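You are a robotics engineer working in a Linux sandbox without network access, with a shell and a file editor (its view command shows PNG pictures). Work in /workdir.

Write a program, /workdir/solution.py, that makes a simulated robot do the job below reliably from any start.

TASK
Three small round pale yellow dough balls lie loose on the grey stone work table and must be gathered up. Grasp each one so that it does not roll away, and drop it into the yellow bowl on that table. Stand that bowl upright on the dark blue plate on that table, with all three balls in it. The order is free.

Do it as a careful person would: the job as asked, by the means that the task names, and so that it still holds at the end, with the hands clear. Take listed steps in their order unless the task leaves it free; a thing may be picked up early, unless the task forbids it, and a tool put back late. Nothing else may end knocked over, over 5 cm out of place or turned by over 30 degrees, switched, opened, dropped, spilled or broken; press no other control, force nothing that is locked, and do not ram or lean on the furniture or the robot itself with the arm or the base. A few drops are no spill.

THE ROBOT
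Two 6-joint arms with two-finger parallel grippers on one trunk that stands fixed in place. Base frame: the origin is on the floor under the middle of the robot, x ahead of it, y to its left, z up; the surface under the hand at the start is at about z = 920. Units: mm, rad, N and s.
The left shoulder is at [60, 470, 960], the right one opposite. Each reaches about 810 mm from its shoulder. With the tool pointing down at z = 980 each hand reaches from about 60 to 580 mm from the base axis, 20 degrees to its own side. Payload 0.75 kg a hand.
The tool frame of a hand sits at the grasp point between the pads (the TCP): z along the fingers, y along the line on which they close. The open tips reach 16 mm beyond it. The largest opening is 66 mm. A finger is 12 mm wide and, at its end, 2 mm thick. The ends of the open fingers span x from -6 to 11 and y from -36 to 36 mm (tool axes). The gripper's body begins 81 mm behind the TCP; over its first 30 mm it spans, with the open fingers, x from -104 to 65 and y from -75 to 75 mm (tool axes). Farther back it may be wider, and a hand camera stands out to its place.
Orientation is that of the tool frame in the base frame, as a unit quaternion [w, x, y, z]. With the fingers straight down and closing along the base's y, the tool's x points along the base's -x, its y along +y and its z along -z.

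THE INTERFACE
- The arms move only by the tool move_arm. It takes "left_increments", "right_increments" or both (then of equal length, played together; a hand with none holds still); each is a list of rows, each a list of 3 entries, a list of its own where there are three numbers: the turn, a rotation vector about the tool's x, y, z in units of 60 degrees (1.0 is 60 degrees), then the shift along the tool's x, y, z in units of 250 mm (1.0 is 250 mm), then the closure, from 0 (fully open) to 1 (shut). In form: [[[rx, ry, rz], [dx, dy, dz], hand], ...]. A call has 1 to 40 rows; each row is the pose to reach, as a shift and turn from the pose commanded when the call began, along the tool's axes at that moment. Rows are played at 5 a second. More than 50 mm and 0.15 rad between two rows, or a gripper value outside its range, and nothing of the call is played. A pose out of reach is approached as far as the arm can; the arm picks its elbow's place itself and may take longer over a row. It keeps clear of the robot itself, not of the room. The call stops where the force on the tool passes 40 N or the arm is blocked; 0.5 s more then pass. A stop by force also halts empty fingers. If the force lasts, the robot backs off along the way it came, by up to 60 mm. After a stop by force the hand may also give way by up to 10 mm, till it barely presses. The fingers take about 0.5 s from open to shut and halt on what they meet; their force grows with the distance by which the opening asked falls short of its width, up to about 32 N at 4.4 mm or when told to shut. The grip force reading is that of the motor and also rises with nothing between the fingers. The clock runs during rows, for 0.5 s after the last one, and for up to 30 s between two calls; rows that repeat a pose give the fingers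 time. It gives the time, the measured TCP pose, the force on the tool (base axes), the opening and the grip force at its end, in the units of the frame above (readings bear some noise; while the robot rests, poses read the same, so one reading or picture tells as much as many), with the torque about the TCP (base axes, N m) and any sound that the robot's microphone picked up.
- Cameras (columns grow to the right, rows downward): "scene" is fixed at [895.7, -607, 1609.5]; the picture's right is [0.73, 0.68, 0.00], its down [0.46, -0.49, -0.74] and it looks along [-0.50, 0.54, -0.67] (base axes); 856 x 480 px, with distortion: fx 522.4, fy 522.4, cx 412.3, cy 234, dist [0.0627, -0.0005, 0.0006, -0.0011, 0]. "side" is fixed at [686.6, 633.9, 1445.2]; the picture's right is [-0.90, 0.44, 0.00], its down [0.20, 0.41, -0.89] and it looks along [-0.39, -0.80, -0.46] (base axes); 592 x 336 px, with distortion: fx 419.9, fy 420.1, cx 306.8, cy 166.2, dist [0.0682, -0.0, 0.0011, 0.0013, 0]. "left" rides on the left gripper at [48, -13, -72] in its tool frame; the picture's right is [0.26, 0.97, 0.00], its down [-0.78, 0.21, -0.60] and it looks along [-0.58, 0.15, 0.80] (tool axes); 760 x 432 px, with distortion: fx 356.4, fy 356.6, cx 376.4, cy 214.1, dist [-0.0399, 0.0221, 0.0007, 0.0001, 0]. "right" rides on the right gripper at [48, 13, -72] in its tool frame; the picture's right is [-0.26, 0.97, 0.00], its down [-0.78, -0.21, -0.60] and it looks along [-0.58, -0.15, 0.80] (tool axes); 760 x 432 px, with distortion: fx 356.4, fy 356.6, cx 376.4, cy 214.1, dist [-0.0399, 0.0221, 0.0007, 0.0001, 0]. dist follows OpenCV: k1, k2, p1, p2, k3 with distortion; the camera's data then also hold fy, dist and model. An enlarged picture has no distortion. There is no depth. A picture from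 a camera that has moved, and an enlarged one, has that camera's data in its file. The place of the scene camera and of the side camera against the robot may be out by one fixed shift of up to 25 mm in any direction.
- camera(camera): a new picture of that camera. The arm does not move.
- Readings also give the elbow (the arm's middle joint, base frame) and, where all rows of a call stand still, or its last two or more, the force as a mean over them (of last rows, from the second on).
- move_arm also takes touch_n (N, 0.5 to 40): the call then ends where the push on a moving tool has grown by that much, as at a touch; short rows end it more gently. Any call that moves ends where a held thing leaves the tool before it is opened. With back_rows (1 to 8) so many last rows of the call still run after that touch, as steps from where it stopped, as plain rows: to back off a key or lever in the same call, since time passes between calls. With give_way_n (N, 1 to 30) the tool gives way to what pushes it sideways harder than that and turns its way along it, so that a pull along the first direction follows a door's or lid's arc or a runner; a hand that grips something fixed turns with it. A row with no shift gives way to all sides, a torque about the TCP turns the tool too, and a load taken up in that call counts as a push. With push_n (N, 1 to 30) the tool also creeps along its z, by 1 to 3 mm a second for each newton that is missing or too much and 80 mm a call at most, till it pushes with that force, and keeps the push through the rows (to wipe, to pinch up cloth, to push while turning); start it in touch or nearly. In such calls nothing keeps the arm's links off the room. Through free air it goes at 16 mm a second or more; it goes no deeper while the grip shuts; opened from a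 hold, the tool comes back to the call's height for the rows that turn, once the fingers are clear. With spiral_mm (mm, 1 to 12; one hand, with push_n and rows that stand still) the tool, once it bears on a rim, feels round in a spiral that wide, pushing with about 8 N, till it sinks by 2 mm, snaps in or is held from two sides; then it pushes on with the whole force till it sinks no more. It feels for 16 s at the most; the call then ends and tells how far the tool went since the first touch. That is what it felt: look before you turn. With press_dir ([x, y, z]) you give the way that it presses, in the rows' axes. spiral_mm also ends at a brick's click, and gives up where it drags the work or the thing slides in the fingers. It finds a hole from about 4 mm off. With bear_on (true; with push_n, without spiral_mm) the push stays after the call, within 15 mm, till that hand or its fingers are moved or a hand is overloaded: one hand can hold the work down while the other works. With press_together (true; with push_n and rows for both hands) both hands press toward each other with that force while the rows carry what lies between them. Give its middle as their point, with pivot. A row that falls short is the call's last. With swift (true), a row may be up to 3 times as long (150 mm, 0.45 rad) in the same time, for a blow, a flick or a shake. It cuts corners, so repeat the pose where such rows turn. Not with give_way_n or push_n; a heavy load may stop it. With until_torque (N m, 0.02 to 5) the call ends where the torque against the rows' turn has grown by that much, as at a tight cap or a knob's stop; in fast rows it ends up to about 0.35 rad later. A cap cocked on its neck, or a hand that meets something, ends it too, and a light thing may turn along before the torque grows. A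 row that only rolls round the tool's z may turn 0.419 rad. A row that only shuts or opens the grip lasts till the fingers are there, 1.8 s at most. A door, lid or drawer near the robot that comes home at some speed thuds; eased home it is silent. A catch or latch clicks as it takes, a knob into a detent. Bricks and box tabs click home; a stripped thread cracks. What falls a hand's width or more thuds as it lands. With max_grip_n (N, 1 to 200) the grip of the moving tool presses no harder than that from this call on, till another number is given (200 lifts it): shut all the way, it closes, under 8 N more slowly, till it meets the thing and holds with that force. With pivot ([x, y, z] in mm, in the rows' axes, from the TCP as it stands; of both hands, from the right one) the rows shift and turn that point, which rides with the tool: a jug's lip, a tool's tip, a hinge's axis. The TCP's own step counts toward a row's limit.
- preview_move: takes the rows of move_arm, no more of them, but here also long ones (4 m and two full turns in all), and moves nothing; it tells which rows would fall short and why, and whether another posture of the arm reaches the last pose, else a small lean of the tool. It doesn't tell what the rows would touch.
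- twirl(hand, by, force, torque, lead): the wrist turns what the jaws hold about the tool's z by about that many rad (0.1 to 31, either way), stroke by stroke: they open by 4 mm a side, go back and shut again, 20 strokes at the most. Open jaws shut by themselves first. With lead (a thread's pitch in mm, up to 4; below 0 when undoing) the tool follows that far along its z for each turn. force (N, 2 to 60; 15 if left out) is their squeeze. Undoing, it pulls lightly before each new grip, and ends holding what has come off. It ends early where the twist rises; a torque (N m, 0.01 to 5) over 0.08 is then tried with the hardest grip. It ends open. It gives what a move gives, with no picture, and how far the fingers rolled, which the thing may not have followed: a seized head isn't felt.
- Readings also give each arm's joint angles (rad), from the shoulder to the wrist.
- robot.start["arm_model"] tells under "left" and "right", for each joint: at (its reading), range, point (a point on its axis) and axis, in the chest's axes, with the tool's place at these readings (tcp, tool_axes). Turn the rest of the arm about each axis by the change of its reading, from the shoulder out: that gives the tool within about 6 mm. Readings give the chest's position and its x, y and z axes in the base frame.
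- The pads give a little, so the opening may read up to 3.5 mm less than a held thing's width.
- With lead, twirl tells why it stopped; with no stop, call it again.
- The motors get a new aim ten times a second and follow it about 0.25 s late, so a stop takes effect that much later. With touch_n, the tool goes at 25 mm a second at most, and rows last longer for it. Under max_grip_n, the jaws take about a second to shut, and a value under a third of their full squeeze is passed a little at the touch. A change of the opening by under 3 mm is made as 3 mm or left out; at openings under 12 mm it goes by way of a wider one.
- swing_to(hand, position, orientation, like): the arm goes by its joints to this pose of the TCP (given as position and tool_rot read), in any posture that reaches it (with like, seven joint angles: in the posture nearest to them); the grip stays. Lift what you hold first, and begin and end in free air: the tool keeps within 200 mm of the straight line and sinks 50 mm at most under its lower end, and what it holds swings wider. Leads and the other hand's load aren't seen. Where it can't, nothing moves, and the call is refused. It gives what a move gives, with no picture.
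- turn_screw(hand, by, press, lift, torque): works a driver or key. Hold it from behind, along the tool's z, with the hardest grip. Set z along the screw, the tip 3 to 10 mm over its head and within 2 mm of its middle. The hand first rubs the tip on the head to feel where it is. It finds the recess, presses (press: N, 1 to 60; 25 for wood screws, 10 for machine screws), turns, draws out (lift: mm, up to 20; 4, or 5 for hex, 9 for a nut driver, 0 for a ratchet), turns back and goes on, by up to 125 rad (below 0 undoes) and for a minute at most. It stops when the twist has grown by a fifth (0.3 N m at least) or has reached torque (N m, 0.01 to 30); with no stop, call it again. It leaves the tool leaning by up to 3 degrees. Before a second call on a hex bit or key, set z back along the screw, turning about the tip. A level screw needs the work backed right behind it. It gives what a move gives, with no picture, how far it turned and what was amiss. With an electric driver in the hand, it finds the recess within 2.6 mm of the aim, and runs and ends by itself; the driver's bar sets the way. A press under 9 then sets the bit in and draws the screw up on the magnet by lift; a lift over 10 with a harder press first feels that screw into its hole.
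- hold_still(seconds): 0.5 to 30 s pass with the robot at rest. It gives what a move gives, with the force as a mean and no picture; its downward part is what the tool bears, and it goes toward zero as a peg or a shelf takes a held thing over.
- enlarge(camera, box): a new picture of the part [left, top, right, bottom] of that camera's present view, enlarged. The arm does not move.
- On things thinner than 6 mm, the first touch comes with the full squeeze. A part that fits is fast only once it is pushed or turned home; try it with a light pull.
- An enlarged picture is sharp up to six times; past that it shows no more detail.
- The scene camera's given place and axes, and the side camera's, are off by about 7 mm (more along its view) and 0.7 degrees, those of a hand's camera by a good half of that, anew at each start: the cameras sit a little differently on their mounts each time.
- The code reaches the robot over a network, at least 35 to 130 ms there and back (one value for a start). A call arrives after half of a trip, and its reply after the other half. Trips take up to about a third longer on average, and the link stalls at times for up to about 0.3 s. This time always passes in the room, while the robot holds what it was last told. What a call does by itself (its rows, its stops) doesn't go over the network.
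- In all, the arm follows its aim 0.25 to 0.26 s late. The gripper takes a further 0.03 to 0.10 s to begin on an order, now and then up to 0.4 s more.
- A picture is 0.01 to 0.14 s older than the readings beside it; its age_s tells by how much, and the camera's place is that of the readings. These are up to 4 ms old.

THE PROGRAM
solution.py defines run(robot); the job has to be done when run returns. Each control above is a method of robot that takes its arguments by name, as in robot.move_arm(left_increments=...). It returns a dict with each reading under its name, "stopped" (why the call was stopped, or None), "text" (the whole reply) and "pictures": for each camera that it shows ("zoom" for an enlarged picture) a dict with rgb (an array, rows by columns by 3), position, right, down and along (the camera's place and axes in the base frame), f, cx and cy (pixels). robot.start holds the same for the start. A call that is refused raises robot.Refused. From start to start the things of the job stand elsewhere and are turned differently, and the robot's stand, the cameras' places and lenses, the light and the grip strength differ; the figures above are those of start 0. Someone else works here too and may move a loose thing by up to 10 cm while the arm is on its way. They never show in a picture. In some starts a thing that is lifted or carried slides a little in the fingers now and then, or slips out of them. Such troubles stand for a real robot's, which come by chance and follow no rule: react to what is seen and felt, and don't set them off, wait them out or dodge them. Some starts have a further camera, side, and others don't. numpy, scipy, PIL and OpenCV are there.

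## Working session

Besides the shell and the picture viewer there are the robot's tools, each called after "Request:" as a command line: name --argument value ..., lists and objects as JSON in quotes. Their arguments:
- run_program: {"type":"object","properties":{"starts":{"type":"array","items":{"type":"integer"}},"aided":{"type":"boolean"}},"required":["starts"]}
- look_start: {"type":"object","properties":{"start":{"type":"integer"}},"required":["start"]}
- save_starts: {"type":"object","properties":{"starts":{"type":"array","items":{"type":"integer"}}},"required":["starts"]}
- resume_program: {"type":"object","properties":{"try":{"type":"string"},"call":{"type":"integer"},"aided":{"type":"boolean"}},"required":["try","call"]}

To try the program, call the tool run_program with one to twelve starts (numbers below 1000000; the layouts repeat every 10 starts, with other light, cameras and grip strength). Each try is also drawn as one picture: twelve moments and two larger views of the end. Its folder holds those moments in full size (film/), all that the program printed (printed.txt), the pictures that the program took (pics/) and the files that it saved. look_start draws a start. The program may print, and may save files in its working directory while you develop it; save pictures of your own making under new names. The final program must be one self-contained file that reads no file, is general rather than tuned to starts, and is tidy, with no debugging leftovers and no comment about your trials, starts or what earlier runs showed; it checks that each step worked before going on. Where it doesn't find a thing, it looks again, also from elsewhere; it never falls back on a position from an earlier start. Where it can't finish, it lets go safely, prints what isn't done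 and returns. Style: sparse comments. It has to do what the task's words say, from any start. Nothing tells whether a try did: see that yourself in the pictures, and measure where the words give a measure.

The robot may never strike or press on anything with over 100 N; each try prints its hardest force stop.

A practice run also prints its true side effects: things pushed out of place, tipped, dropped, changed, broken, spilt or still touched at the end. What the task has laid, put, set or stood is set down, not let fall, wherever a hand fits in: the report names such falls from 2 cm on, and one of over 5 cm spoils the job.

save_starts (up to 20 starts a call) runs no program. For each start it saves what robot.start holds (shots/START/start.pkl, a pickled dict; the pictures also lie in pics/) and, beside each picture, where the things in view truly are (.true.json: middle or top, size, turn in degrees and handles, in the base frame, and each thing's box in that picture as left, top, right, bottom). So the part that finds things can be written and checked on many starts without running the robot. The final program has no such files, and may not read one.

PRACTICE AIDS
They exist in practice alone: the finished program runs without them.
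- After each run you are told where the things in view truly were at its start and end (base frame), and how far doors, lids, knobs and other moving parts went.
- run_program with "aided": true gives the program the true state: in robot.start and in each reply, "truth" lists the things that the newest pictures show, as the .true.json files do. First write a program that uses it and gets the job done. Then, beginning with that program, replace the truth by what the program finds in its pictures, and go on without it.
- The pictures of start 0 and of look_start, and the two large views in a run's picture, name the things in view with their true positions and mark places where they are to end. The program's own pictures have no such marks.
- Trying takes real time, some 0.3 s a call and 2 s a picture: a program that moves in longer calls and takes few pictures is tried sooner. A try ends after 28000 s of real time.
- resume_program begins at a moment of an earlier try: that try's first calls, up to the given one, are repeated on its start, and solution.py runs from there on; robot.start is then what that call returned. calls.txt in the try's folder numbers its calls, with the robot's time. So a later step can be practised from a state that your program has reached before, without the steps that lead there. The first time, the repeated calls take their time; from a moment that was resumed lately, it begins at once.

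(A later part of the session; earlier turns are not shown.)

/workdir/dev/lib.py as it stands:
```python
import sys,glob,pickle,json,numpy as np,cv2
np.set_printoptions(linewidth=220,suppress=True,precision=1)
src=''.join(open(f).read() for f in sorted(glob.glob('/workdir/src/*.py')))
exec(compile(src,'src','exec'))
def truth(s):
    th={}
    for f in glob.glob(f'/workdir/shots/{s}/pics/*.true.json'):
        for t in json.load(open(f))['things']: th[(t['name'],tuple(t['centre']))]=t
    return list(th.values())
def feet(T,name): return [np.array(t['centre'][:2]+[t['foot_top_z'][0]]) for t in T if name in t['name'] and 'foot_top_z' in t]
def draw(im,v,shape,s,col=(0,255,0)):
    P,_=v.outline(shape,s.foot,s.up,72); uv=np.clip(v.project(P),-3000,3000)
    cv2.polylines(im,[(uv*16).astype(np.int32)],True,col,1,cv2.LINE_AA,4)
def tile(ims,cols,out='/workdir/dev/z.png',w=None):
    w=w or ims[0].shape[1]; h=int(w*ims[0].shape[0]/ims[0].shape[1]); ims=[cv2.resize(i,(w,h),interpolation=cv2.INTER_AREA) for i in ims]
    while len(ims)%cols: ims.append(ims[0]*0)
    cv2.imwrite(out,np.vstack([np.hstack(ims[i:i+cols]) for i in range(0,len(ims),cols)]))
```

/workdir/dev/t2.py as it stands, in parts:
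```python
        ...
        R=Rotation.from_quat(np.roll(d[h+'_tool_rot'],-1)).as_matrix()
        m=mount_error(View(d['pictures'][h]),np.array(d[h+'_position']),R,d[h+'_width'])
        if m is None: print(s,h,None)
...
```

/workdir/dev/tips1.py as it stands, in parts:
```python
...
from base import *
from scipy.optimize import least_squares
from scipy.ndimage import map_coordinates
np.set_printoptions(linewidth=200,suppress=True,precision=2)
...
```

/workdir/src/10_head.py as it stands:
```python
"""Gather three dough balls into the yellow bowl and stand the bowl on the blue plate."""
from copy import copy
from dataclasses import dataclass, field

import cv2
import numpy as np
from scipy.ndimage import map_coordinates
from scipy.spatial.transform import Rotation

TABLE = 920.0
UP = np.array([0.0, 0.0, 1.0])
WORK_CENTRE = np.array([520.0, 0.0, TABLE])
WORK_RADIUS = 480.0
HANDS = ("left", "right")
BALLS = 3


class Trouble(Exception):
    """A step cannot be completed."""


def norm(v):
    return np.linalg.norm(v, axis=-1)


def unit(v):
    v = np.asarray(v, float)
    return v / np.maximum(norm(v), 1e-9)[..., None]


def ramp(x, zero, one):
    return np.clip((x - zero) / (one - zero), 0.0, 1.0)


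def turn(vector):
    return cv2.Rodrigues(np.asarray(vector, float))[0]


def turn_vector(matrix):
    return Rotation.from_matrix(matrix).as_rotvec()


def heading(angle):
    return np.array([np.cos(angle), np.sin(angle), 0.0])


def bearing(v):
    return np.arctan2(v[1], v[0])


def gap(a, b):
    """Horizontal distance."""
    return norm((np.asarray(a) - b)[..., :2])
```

View /workdir/dev/z.png

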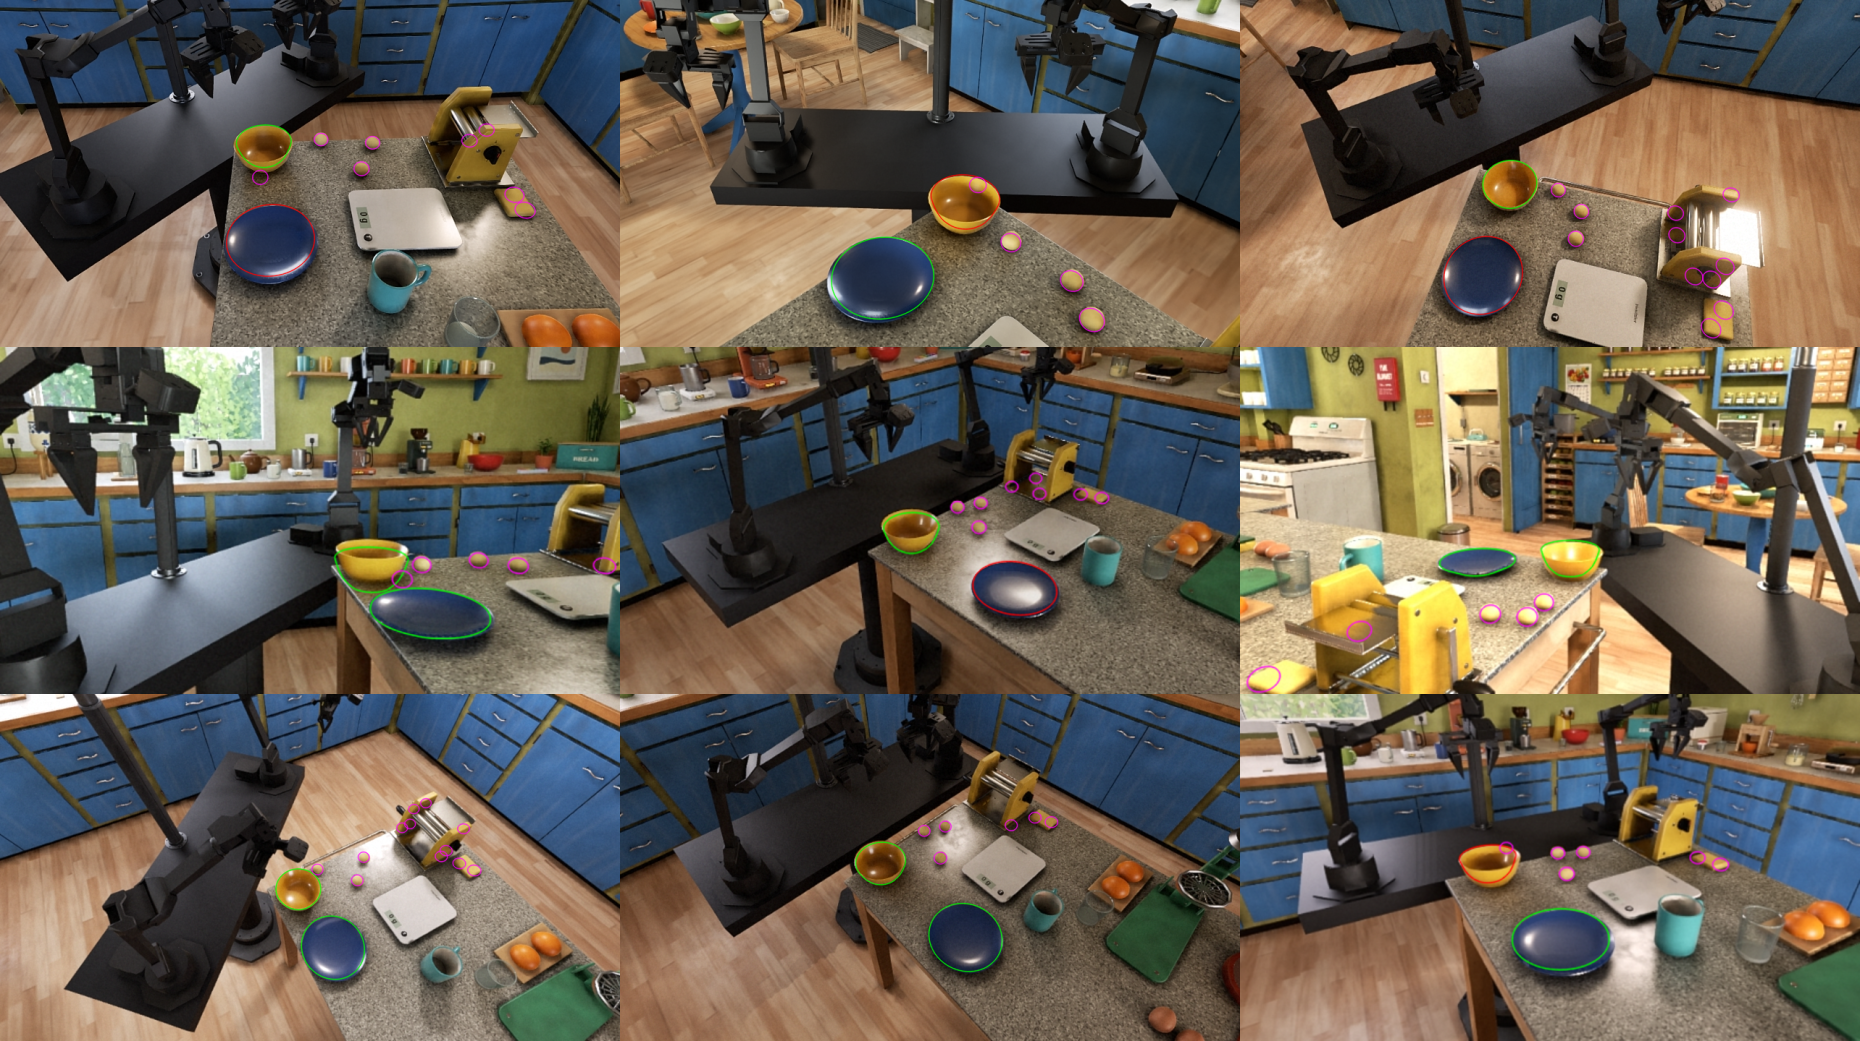

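```bash
cd /workdir; cat > src/20_vision.py <<'E'
# ---------------------------------------------------------------- seeing


@dataclass
class Shape:
    """A round thing, as rings (radius, height) over the middle of its foot."""

    colour: str
    edge: str
    rings: np.ndarray
    oval: float

    @property
    def radius(self):
        return self.rings[:, 0].max()

    @property
    def height(self):
        return self.rings[:, 1].max()


EQUATOR = 14.0
ARC = np.radians(np.linspace(-55, 90, 14))
BALL = Shape("dough", "dough", np.c_[19.8 * np.cos(ARC), EQUATOR + 17.0 * np.sin(ARC)], 0.005)
BOWL = Shape("bowl", "glaze",
             np.array([[41, 0], [50, 9], [58, 19], [65, 33], [70, 47], [73.4, 59], [72.5, 61]]), 0.017)
PLATE = Shape("plate", "plate", np.array([[55, 0], [95.5, 21], [95, 24]]), 0.018)
BOWL_FLOOR = 8.0
PLATE_FLOOR = 11.0
FINGER_END = np.array([[11.9, 9.8, -4.0], [8.2, 0.0, 16.0], [-2.1, 0.0, 16.0], [-5.9, 0.0, -4.0]])


@dataclass
class Sighting:
    foot: np.ndarray
    up: np.ndarray
    support: float
    quality: float = 0.0


class View:
    """One picture, with its camera and soft maps of the colours that matter."""

    def __init__(self, picture, shift=0.0, fixed=False):
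        self.origin = np.array(picture["position"], float) + shift
        self.axes = unit([picture[k] for k in ("right", "down", "along")])
        self.focal = np.array([picture["f"], picture.get("fy", picture["f"])])
        self.centre = np.array([picture["cx"], picture["cy"]])
        self.dist = np.array(picture.get("dist", np.zeros(5)), float)
        self.fixed = fixed
        rgb = cv2.GaussianBlur(np.asarray(picture["rgb"], np.float32), (0, 0), 1.0)
        self.size = np.array(rgb.shape[1::-1])
        r, g, b = np.moveaxis(np.log(rgb + 10), 2, 0)
        yellow, red = g - b, r - g
        gold = yellow - red
        light = rgb.max(axis=2)
        lit = ramp(light, 25, 45)
        self.maps = {
            "light": np.log(light + 20),
            "gold": gold,
            "red": red,
            "dough": ramp(gold, 0.13, 0.27) * ramp(gold, 0.66, 0.50) * ramp(red, -0.10, -0.03)
            * ramp(red, 0.45, 0.33) * lit,
            "bowl": ramp(gold, 0.25, 0.55) * ramp(yellow, 0.50, 0.85) * ramp(red, 0.0, 0.10),
            "glaze": ramp(gold, 0.10, 0.34) * ramp(red, -0.05, 0.03) * lit,
            "plate": ramp(yellow, 0.08, -0.25) * ramp(gold, 0.10, -0.02),
            "stone": ramp(gold, 0.26, 0.18) * ramp(red, 0.26, 0.20) * ramp(yellow, -0.2, -0.1) * lit,
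            "hidden": ramp(light, 55, 35) * ramp(np.abs(yellow), 0.40, 0.28),
        }

    def project(self, points):
        local = (points - self.origin) @ self.axes.T
        ahead = local[..., 2:] > 5
        xy = np.clip(local[..., :2] / np.where(ahead, local[..., 2:], 1), -3, 3)
        x, y = xy[..., 0], xy[..., 1]
        k1, k2, p1, p2 = self.dist[:4]
        r2 = x * x + y * y
        bent = xy * (1 + k1 * r2 + k2 * r2 * r2)[..., None] + np.stack(
            [2 * p1 * x * y + p2 * (r2 + 2 * x * x), 2 * p2 * x * y + p1 * (r2 + 2 * y * y)], axis=-1)
        return np.where(ahead, bent * self.focal + self.centre, -1e4)

    def pixel_size(self, points):
        return (points - self.origin) @ self.axes[2] / self.focal[0]

    def covers(self, pixels, margin=1):
        return ((pixels >= margin) & (pixels <= self.size - 1 - margin)).all(axis=-1)

    def sample(self, name, pixels):
        return map_coordinates(self.maps[name], [pixels[..., 1], pixels[..., 0]], order=1, mode="nearest")

    def hidden(self, pixels):
        return np.maximum(self.sample("hidden", pixels), ~self.covers(pixels))

    def region(self, points):
        """The part of the picture that the hull of these points covers."""
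        pixels = self.project(points)
        pixels = np.clip(pixels[pixels[:, 0] > -9e3], -3e3, 3e3).astype(np.int32)
        mask = np.zeros(self.size[::-1], np.uint8)
        return cv2.fillConvexPoly(mask, cv2.convexHull(pixels), 1) if len(pixels) > 2 else mask

    def silhouette(self, shape, foot, grow):
        points, normals = self.outline(shape, foot, UP, 40)
        return self.region(points + normals * grow)

    def without(self, mask):
        """This view with a part of it left out of account."""
        view = copy(self)
        view.maps = dict(self.maps, hidden=np.maximum(self.maps["hidden"], mask))
        return view

    def outline(self, shape, feet, up, count):
        """Points of the silhouette, and the normals of the sight planes that touch it there."""
        feet = feet[..., None, :]
        sight = unit(feet + up * shape.height / 2 - self.origin)
        across = unit(np.cross(sight, up + 0.01 * self.axes[1]))
        steep = np.minimum(np.abs(sight @ up), 1)[..., None]
        aspect = np.minimum(1, steep + np.sqrt(1 - steep ** 2) * shape.height / (2 * shape.radius))
        angle = np.linspace(0, 2 * np.pi, count, endpoint=False)[:, None]
        normals = spokes = unit(across * aspect * np.cos(angle) + np.cross(sight, across) * np.sin(angle))
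        for _ in range(3):
            rise = normals @ up
            flat = normals - rise[..., None] * up
            ring = shape.rings[(np.stack([norm(flat), rise], axis=-1) @ shape.rings.T).argmax(axis=-1)]
            points = feet + unit(flat) * ring[..., :1] + up * ring[..., 1:]
            rays = points - self.origin
            lean = (rays * spokes).sum(-1) / np.maximum((rays * sight).sum(-1), 1)
            normals = unit(spokes - sight * lean[..., None])
        return points, normals

    def search(self, shape, around, reach, most):
        """The places near a given one where the picture looks most like the shape, best first."""
        steps = np.arange(-reach, reach + 1, max(3.0, shape.radius / 9, reach / 130))
        feet = around + np.stack(np.meshgrid(steps, steps, [0.0]), axis=-1).reshape(-1, 3)
        middles = feet + UP * shape.height / 2
        probes = np.array([heading(a) for a in np.arange(5) * 1.257]) * shape.radius / 2
        keep = self.covers(self.project(middles), -self.size[1] / 3) & (gap(feet, around) <= reach)
        keep &= self.sample(shape.colour, self.project(middles[:, None] + probes)).max(axis=1) > 0.5
        feet, middles = feet[keep], middles[keep, None]
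        if not len(feet):
            return []
        points, normals = self.outline(shape, feet, UP, 20)
        band = 3.0 + shape.radius / 12
        inner, outer, core = (self.project(p) for p in (
            points - normals * band, points + normals * band, (points + 1.5 * middles) / 2.5))
        clear = 1 - np.maximum(self.hidden(inner), self.hidden(outer))
        edge = self.sample(shape.colour, inner) - self.sample(shape.colour, outer)
        filled = np.maximum(self.sample(shape.colour, core), self.hidden(core)).mean(axis=1)
        score = (edge * clear).sum(axis=1) / (0.7 * clear.sum(axis=1) + 6) * (0.5 + 0.5 * filled)
        places = []
        while len(places) < most and score.max() > 0.25:
            places.append(feet[score.argmax()])
            score[gap(feet, places[-1]) < 1.2 * shape.radius] = 0
        return places

    def edges(self, shape, foot, up, width):
        """Where the shape's colour ends, sought across its expected silhouette."""
        points, normals = self.outline(shape, foot, up, 72)
        offsets = np.linspace(-width, width, 41)
        pixels = self.project(points[:, None] + normals[:, None] * offsets[:, None])
        colour, hidden = self.sample(shape.edge, pixels), self.hidden(pixels)
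        kernel = np.r_[np.ones(6), 0, -np.ones(6)] / 6
        step = np.array([np.correlate(row, kernel) for row in colour])
        best = step.argmax(axis=1)
        rows, window = np.arange(len(best))[:, None], best[:, None] + np.arange(13)
        levels = colour[rows, window]
        high, low = levels[:, :3].mean(axis=1), levels[:, -3:].mean(axis=1)
        share = np.clip((levels.mean(axis=1) - low) / np.maximum(high - low, 0.1), 0, 1)
        shift = offsets[best] + (13 * share - 0.5) * width / 20
        found = (hidden[rows, window].mean(axis=1) < 0.25) & (step.max(axis=1) > 0.35)
        return points[found], normals[found], shift[found]

    def fit(self, shape, start, slack, lean):
        """Fit the silhouette, with the foot near its starting height (slack) and near upright (lean)."""
        foot, tilt, oval = np.array(start, float), np.zeros(3), np.zeros(2)
        pixel = self.pixel_size(foot)
        noise = max(0.45, 0.6 * pixel, shape.radius / 110)
        prior = 1 / np.array([50, 50, slack, lean, lean, shape.oval, shape.oval])
        for share in (3.0, 2.0, 1.5, 1.0, 1.0, 1.0):
            up = unit(UP + tilt)
            width = max(share * (2.5 + shape.radius / 18), 7 * pixel)
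            points, normals, shift = self.edges(shape, foot, up, width)
            if len(shift) < 12:
                return None
            arms = points - foot
            angle = 2 * np.arctan2(normals[:, 1], normals[:, 0])
            bulge = np.c_[np.cos(angle), np.sin(angle)] * (gap(normals, 0) * gap(arms, 0))[:, None]
            rock = normals[:, :2] * arms[:, 2:] - arms[:, :2] * normals[:, 2:]
            design, wanted = np.c_[normals, rock, bulge], shift - bulge @ oval
            pull = prior * np.r_[0, 0, start[2] - foot[2], -tilt[:2], -oval]
            # Glossy walls lose their colour when seen edge-on, so rims count for more.
            trust = np.where((shape is BALL) | (arms @ up > 0.8 * shape.height), 1.0, 0.4)
            weight = np.ones(len(shift))
            for _ in range(6):
                scale = trust * weight / (2 * noise)
                system = np.vstack([design * scale[:, None], np.diag(prior)])
                change = np.linalg.lstsq(system, np.r_[wanted * scale, pull], rcond=None)[0]
                miss = trust * (wanted - design @ change) / noise
                weight = 1 / (1 + (miss / (1.5 * share)) ** 2)
            foot, oval = foot + change[:3], oval + change[5:]
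            tilt[:2] += change[3:5]
        return Sighting(foot, unit(UP + tilt), (np.abs(miss) < 2.5).sum() / 72)

    def quality(self, shape, seen):
        """How far the colours in and around a fitted silhouette bear it out, from 0 to 1."""
        points, normals = self.outline(shape, seen.foot, seen.up, 48)
        middle = seen.foot + seen.up * shape.height / 2
        core = self.project(np.vstack([middle + (points - middle) * share for share in (0.25, 0.5, 0.75)]))
        ring = self.project(np.vstack([points + normals * 8, points + normals * 15]))
        inside, outside = 1 - self.hidden(core), 1 - self.hidden(ring)
        if seen.support < 0.2 or inside.mean() < 0.25 or outside.mean() < 0.2:
            return 0.0
        filled = np.average(self.sample(shape.edge, core), weights=inside)
        spill = np.average(self.sample(shape.colour, ring), weights=outside)
        agrees = min(1.0, seen.support / max(outside.mean(), 0.4))
        if shape is not BALL:
            return agrees * ramp(filled, 0.3, 0.75) * ramp(spill, 0.45, 0.1)
        ground = np.average(self.sample("stone", ring), weights=outside)
        glaze = np.average(self.sample("bowl", ring), weights=outside)
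        return agrees * ramp(filled, 0.5, 0.9) * (0.4 + 0.6 * ramp(ground, 0.2, 0.7)) * ramp(glaze, 0.3, 0.03)

    def sightings(self, shape, around, reach, most, slack=12.0, lean=0.05):
        """Things of this shape near a place, the most convincing first."""
        found = []
        for place in self.search(shape, np.asarray(around, float), reach, most):
            seen = self.fit(shape, place, slack, lean)
            if seen is None or abs(seen.foot[2] - place[2]) > 50:
                continue
            seen.quality = self.quality(shape, seen)
            if self.fixed:
                # From afar the known height of the table tells the distance better than the size does.
                ray = seen.foot + UP * shape.height * 0.7 - self.origin
                seen.foot = seen.foot + ray * (place[2] - seen.foot[2]) / ray[2]
            found.append(seen)
        distinct = []
        for seen in sorted(found, key=lambda s: -s.quality):
            if seen.quality > 0.3 and all(gap(seen.foot, s.foot) > 1.5 * shape.radius for s in distinct):
                distinct.append(seen)
        return distinct

    def find(self, shape, around, reach, **priors):
        found = self.sightings(shape, around, reach, 2, **priors)
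        return found[0] if found and found[0].quality > 0.42 else None

    def mount_error(self, position, axes, opening):
        """How far a hand camera sits from its stated place, by where the finger ends appear."""
        points, normals = [], []
        for side in (-1, 1):
            corners = position + ((FINGER_END + [0, opening / 2, 0]) * [1, side, 1]) @ axes.T
            pixels = self.project(corners)
            for i in range(3):
                normal = unit((pixels[i + 1] - pixels[i])[::-1] * [1, -1])
                normal *= np.sign(normal @ (pixels[i] + pixels[i + 1] - 2 * pixels.mean(axis=0)))
                points.append(np.linspace(corners[i], corners[i + 1], 12)[1:-1])
                normals.append(np.tile(normal, (10, 1)))
        points, normals = np.vstack(points), np.vstack(normals)
        shift = np.zeros(3)
        for span, step, band in ((13.5, 1.5, 5.0), (2.0, 0.5, 2.5), (0.75, 0.25, 1.2)):
            steps = np.arange(-span, span + 0.01, step)
            shifts = shift + np.stack(np.meshgrid(steps, steps, steps), axis=-1).reshape(-1, 3)
            pixels = self.project(points - (shifts @ axes.T)[:, None])
            contrast = self.sample("light", pixels + band * normals) - self.sample("light", pixels - band * normals)
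            best = np.tanh(contrast / 0.7).mean(axis=1).argmax()
            shift = shifts[best]
        sharp = (contrast[best] > 0.12).reshape(6, 10).mean(axis=1)
        return shift if sharp.min() >= 0.5 and sharp.mean() > 0.85 else None


class Clutter:
    """The other things on the table, as one picture shows them: bright tall ones and smooth flat ones."""

    def __init__(self, view, known):
        self.view = view = copy(view)
        maps, pixel = view.maps, view.pixel_size(WORK_CENTRE)
        grain = cv2.GaussianBlur(np.abs(maps["light"] - cv2.GaussianBlur(maps["light"], (0, 0), 2)), (0, 0), 2)
        stone = maps["stone"] > 0.5
        table = stone & (view.silhouette(PLATE, WORK_CENTRE, 100) > 0)
        usual = np.percentile(grain[table], 60) if table.any() else 0.0
        masks = {"tall": ((maps["gold"] > 0.42) & (maps["hidden"] < 0.5), 10),
                 "flat": (stone & (grain < 0.45 * usual) & (maps["gold"] < 0.1), 35)}
        other = sum((view.silhouette(shape, foot, 6) for shape, foot in known), np.zeros_like(stone)) == 0
        view.maps = {}
        for name, (mask, least) in masks.items():
            disc = cv2.getStructuringElement(cv2.MORPH_ELLIPSE, (max(3, int(least / pixel)),) * 2)
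            mask = cv2.morphologyEx((mask & other).astype(np.uint8), cv2.MORPH_OPEN, disc)
            view.maps[name] = cv2.distanceTransform(1 - mask, cv2.DIST_L2, 5)

    def nearness(self, name, points, within):
        pixels = self.view.project(points)
        distance = self.view.sample(name, pixels) * self.view.pixel_size(points)
        return ramp(distance, within, 0) * self.view.covers(pixels)


E
python3 - <<'E'
s=open('/workdir/src/10_head.py').read()
s=s.replace("from dataclasses import dataclass\n","from copy import copy\nfrom dataclasses import dataclass, field\n").replace("from scipy.optimize import least_squares\n","")
s=s.replace('HANDS = ("left", "right")\n','WORK_CENTRE = np.array([520.0, 0.0, TABLE])\nWORK_RADIUS = 480.0\nHANDS = ("left", "right")\nBALLS = 3\n')
open('/workdir/src/10_head.py','w').write(s)
E
cat > src/30_arm.py <<'E'
# ---------------------------------------------------------------- moving

OPEN = 66.0
WRIST = 200.0
STRETCH = 598.0
TRAVEL_HEIGHT = TABLE + 230
JOINTS = [0, 1, 3, 4, 5, 6]


def tool_axes(azimuth, tilt):
    """Fingers down, leaning by tilt toward the azimuth, and closing level across it."""
    z = heading(azimuth) * np.sin(tilt) - UP * np.cos(tilt)
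    y = heading(azimuth + np.pi / 2)
    return np.column_stack([np.cross(y, z), y, z])


def finger_points(opening, side, depths):
    points = []
    for back in depths:
        wide, thick = min(5 + 0.33 * back, 25), min(2 + 0.49 * back, 42)
        points += [[3 + x, side * (opening / 2 + y), 16 - back]
                   for x in np.linspace(-wide, wide, 3) for y in np.linspace(0, thick, 2 if thick < 16 else 3)]
    return np.array(points)


def gripper_points(opening):
    """Points on the fingers, the rail and both camera housings, in the tool frame."""
    parts = [finger_points(opening, side, range(0, 97, 12)) for side in (-1, 1)]
    for xs, ys, zs in (((-28, 0, 28), np.linspace(-75, 75, 9), (-81, -111)),
                       ((-104, -80, -55), (-22, 0, 22), (-90, -125)),
                       ((42, 54, 65), (-25, -8, 8, 25), (-68, -90))):
        parts.append(np.stack(np.meshgrid(xs, ys, zs), axis=-1).reshape(-1, 3))
    return np.vstack(parts)


class Link:
    """The robot and its latest readings."""

    def __init__(self, robot):
        self.robot = robot
        self.readings = robot.start

    def move(self, **arguments):
        self.readings = self.robot.move_arm(**arguments)
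        return self.readings

    def picture(self, camera):
        return self.robot.camera(camera=camera)["pictures"][camera]

    def enlarged(self, camera, box):
        return self.robot.enlarge(camera=camera, box=[int(v) for v in box])["pictures"]["zoom"]


class Arm:
    """One arm, with its kinematics, its joint friction and its camera."""

    def __init__(self, link, hand):
        self.link, self.hand = link, hand
        start = link.robot.start
        model, chest = start["arm_model"][hand], np.array(start["chest position"])
        self.home = np.array(model["at"])[JOINTS]
        self.limits = np.array(model["range"])[JOINTS]
        self.pivots = np.array(model["point"])[JOINTS] + chest
        self.hinges = unit(np.array(model["axis"])[JOINTS])
        self.tool = np.array(model["tcp"]) + chest, Rotation.from_matrix(np.transpose(model["tool_axes"])).as_matrix()
        self.shoulder = self.pivots[1]
        self.bias = np.zeros(6)
        self.closure = 1 - min(self.width / OPEN, 1)
        self.aim = self.forward(self.joints + self.lag(self.joints, 0.3))[:2]
        self.mount = View(start["pictures"][hand]).mount_error(self.position, self.axes, self.width)
        self.parked = False

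    @property
    def position(self):
        return np.array(self.link.readings[f"{self.hand}_position"])

    @property
    def axes(self):
        return Rotation.from_quat(np.roll(self.link.readings[f"{self.hand}_tool_rot"], -1)).as_matrix()

    @property
    def width(self):
        return self.link.readings[f"{self.hand}_width"]

    @property
    def joints(self):
        read = np.array(self.link.readings[f"{self.hand}_joint angles"])[JOINTS]
        solved = self.inverse(self.position, self.axes, read)
        return read if solved is None else solved

    def forward(self, joints):
        axes, shift, hinges, pivots = np.eye(3), np.zeros(3), [], []
        for hinge, pivot, angle in zip(self.hinges, self.pivots, joints - self.home):
            hinges.append(axes @ hinge)
            pivots.append(axes @ pivot + shift)
            step = turn(hinge * angle)
            shift, axes = shift + axes @ (pivot - step @ pivot), axes @ step
        position = axes @ self.tool[0] + shift
        return position, axes @ self.tool[1], np.c_[np.cross(hinges, position - pivots), hinges].T

    def inverse(self, position, axes, joints):
        joints = np.array(joints)
        for _ in range(40):
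            at, turned, jacobian = self.forward(joints)
            error = np.r_[position - at, turn_vector(axes @ turned.T)]
            if norm(error[:3]) < 0.01 and norm(error[3:]) < 1e-4:
                inside = (joints > self.limits[:, 0] + 0.02) & (joints < self.limits[:, 1] - 0.02)
                return joints if inside.all() else None
            step = np.linalg.lstsq(jacobian, error, rcond=None)[0]
            joints += step * min(1, 0.3 / np.abs(step).max())
            joints[2] = max(joints[2], 0.25)
        return None

    def stretch(self, positions, axes):
        return norm(positions - WRIST * axes[..., 2] - self.shoulder)

    def within_reach(self, position, axes):
        """The position, drawn in toward the shoulder as far as need be."""
        wrist = position - WRIST * axes[:, 2] - self.shoulder
        excess = gap(wrist, 0) - np.sqrt(max(STRETCH ** 2 - wrist[2] ** 2, 0))
        return position - heading(bearing(wrist)) * max(excess, 0)

    def play(self, joints):
        """Half the dead band of each joint; at the shoulder it grows with the lever."""
        lever = gap(self.forward(joints)[0], self.shoulder)
        return np.array([2.2, 6 + lever / 42, 7.5, 2.2, 2.5, 2.5]) / 1000

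    def lag(self, joints, sense):
        """By how much the aim must lead each joint that moves in this sense."""
        play = self.play(joints)
        return self.bias + sense * play - np.array([0, play[1] + 0.003, play[2], 0, 0, 0])

    def follow(self, poses, step=25.0, **options):
        """Pass through the poses on straight lines; False if the robot stopped on the way."""
        first = joints = anchor = self.joints
        aimed = self.inverse(*self.aim, joints)
        sense = np.zeros(6) if aimed is None else np.clip(
            (aimed - joints - self.lag(joints, 0)) / self.play(joints), -1, 1)
        position, axes, aims = self.position, self.axes, []
        for goal, goal_axes in poses:
            goal, swing = self.within_reach(goal, goal_axes), turn_vector(axes.T @ goal_axes)
            count = int(max(1, np.ceil(norm(goal - position) / step), np.ceil(norm(swing) * 250 / step)))
            for share in np.arange(1, count + 1) / count:
                turned = axes @ turn(swing * share)
                solved = self.inverse(self.within_reach(position + (goal - position) * share, turned), turned, joints)
                if solved is None:
                    continue
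                joints = solved
                moving = np.abs(joints - anchor) > 0.002
                sense, anchor = np.where(moving, np.sign(joints - anchor), sense), np.where(moving, joints, anchor)
                aims.append(self.forward(joints + self.lag(joints, sense))[:2])
            position, axes = goal, goal_axes
        if solved is None:
            raise Trouble(f"a pose is beyond the joints of the {self.hand} arm")
        self.parked = False
        if not self.send(aims + aims[-1:], **options):
            self.aim = self.forward(self.joints + self.lag(self.joints, 0))[:2]
            return False
        reached = self.joints
        driven = (np.abs(joints - first) > 0.002) | (np.abs(joints - reached) > 0.003)
        self.bias = np.clip(self.bias + 0.7 * driven * (joints - reached), -0.06, 0.06)
        return True

    def send(self, aims, **options):
        dense = [self.aim]
        for position, axes in aims:
            last, last_axes = dense[-1]
            swing = turn_vector(last_axes.T @ axes)
            count = int(max(norm(position - last) / 45, norm(swing) / 0.14)) + 1
            dense += [(last + (position - last) * k / count, last_axes @ turn(swing * k / count))
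                      for k in range(1, count + 1)]
        for first in range(1, len(dense), 40):
            origin, frame = self.aim
            rows = [[(turn_vector(frame.T @ axes) / (np.pi / 3)).tolist(),
                     (frame.T @ (position - origin) / 250).tolist(), self.closure]
                    for position, axes in dense[first:first + 40]]
            reply = self.link.move(**{f"{self.hand}_increments": rows}, **options)
            self.aim = dense[first + len(rows) - 1]
            if reply["stopped"]:
                print(f"The {self.hand} arm stopped: {reply['stopped']}")
                return False
        return True

    def go(self, position, axes, tolerance=4.0, step=20.0, via=()):
        """Move to a pose and work off what friction leaves of the way."""
        position = self.within_reach(position, axes)
        for attempt in range(4):
            if not self.follow([*(via if attempt == 0 else ()), (position, axes)], step):
                raise Trouble(f"the {self.hand} arm was stopped")
            if norm(self.position - position) < tolerance:
                return

    def travel(self, position, axes):
        """Go to a pose by way of the free space over the things."""
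        via = []
        if gap(self.position, position) > 120:
            height = max(TRAVEL_HEIGHT, position[2])
            via = [(np.r_[self.position[:2], height], self.axes), (np.r_[position[:2], height], axes)]
        self.go(position, axes, 12.0, 35.0, via)

    def back_out(self, distance, step=15.0):
        self.follow([(self.position - distance * self.axes[:, 2], self.axes)], step)

    def set_opening(self, opening, force=200.0):
        self.closure = float(1 - opening / OPEN)
        self.send([self.aim] * 2, max_grip_n=force)

    def look(self):
        picture = self.link.picture(self.hand)
        if self.mount is None and self.width > 50:
            self.mount = View(picture).mount_error(self.position, self.axes, self.width)
        view = View(picture, 0.0 if self.mount is None else self.axes @ self.mount)
        for side in (-1, 1):
            ends = (FINGER_END + [0, self.width / 2, 0]) * [1, side, 1]
            ends = np.vstack([ends, ends[[0, 3]] + 2 * (ends[[0, 3]] - ends[[1, 2]])])
            view = view.without(cv2.dilate(view.region(self.position + ends @ self.axes.T), np.ones((7, 7))))
        return view


E
cat > dev/t1.py <<'E'
exec(open('dev/lib.py').read())
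good=[];bad=[];Q={'bowl':[],'plate':[]}; ims=[]
for s in range(int(sys.argv[1]),int(sys.argv[2])):
    d=pickle.load(open(f'shots/{s}/start.pkl','rb')); T=truth(s)
    for cam in sys.argv[3].split(','):
        if cam not in d['pictures']: continue
        v=View(d['pictures'][cam],fixed=True); C=WORK_CENTRE; out=''; E=[]; F={}
        for n,sh in (('bowl',BOWL),('plate',PLATE)):
            fs=v.sightings(sh,C,480,3); f=F[n]=fs[0] if fs else None
            if f is None: out+=' NO'+n
            else:
                e=f.foot-feet(T,n)[0]; E.append(e[:2]); Q[n].append(f.quality)
                if norm(e)>70: out+=' FALSE'+n
                if len(fs)>1: out+=' second %s %.2f/%.2f'%(n,fs[1].quality,f.quality)
        v2=v.without(v.silhouette(BOWL,F['bowl'].foot,3)) if F['bowl'] else v
        bs=v2.sightings(BALL,C,480,25,slack=3)
        off=np.mean(E,0) if E else np.zeros(2); k=0; gb=[]
        for b in bs:
            e=min((b.foot-t for t in feet(T,'ball')),key=lambda e:norm(e[:2]-off))[:2]
            if norm(e-off)<25: good.append(b.quality); k+=1; E.append(e); gb.append(b.foot)
            else: bad.append((b.quality,s,*b.foot[:2]))
        if k<3: out+=' balls%d'%k
        E=np.array(E); sp=norm(E-E.mean(0)).max()
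        if out or sp>10: print(s,cam,out,'off',off.round(),'spread %.0f'%sp)
        if s in (0,1,2,4,8,9) and cam=='scene':
            c=Clutter(v,[(BOWL,F['bowl'].foot),(PLATE,F['plate'].foot)]+[(BALL,b) for b in gb]); im=d['pictures'][cam]['rgb'][:,:,::-1].copy()
            im[c.view.maps['tall']==0]=(0,0,255); im[c.view.maps['flat']==0]=(255,0,255); ims.append(im)
np.set_printoptions(precision=2)
print('good',np.percentile(good,[0,2,10,50]),{k:np.percentile(q,[0,2,10,50]) for k,q in Q.items()}); bad=np.array(bad); print(len(bad)); print(bad[np.argsort(-bad[:,0])][:8])
if ims: tile(ims,3,w=520)
E
python3 dev/t1.py 0 40 scene
```

```text
0 scene  off [-45.  14.] spread 18
1 scene  balls2 off [-2. -3.] spread 3
5 scene  second bowl 0.46/1.00 off [-4. 11.] spread 3
8 scene  second bowl 0.32/0.94 off [-2.  9.] spread 3
11 scene  second bowl 0.47/0.95 off [-0. 12.] spread 4
14 scene  second bowl 0.47/0.86 off [ -3. -18.] spread 4
16 scene  off [-33.  11.] spread 10
18 scene  second bowl 0.48/1.00 off [15. -2.] spread 4
19 scene  off [-4.  7.] spread 10
20 scene  second bowl 0.33/1.00 off [-7. 11.] spread 2
21 scene  second bowl 0.43/1.00 off [ 4. -0.] spread 4
23 scene  second bowl 0.38/1.00 off [-15.   9.] spread 3
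26 scene  off [-37. -15.] spread 11
37 scene  second bowl 0.31/0.95 off [  1. -10.] spread 9
38 scene  second bowl 0.45/0.93 off [-6.  8.] spread 5
good [0.37 0.44 0.57 0.88] {'bowl': array([0.58, 0.76, 0.88, 0.98]), 'plate': array([0.52, 0.61, 0.67, 0.77])}
11
[[  0.53  28.   566.04 386.61]
 [  0.53  16.   368.34 -68.06]
 [  0.5   28.   616.8  409.95]
 [  0.42   1.   883.48 148.48]
 [  0.41   1.   932.74 132.98]
 [  0.39  24.   964.63  72.57]
 [  0.37  29.   410.78   5.77]
 [  0.32  31.   926.98 150.28]]
```

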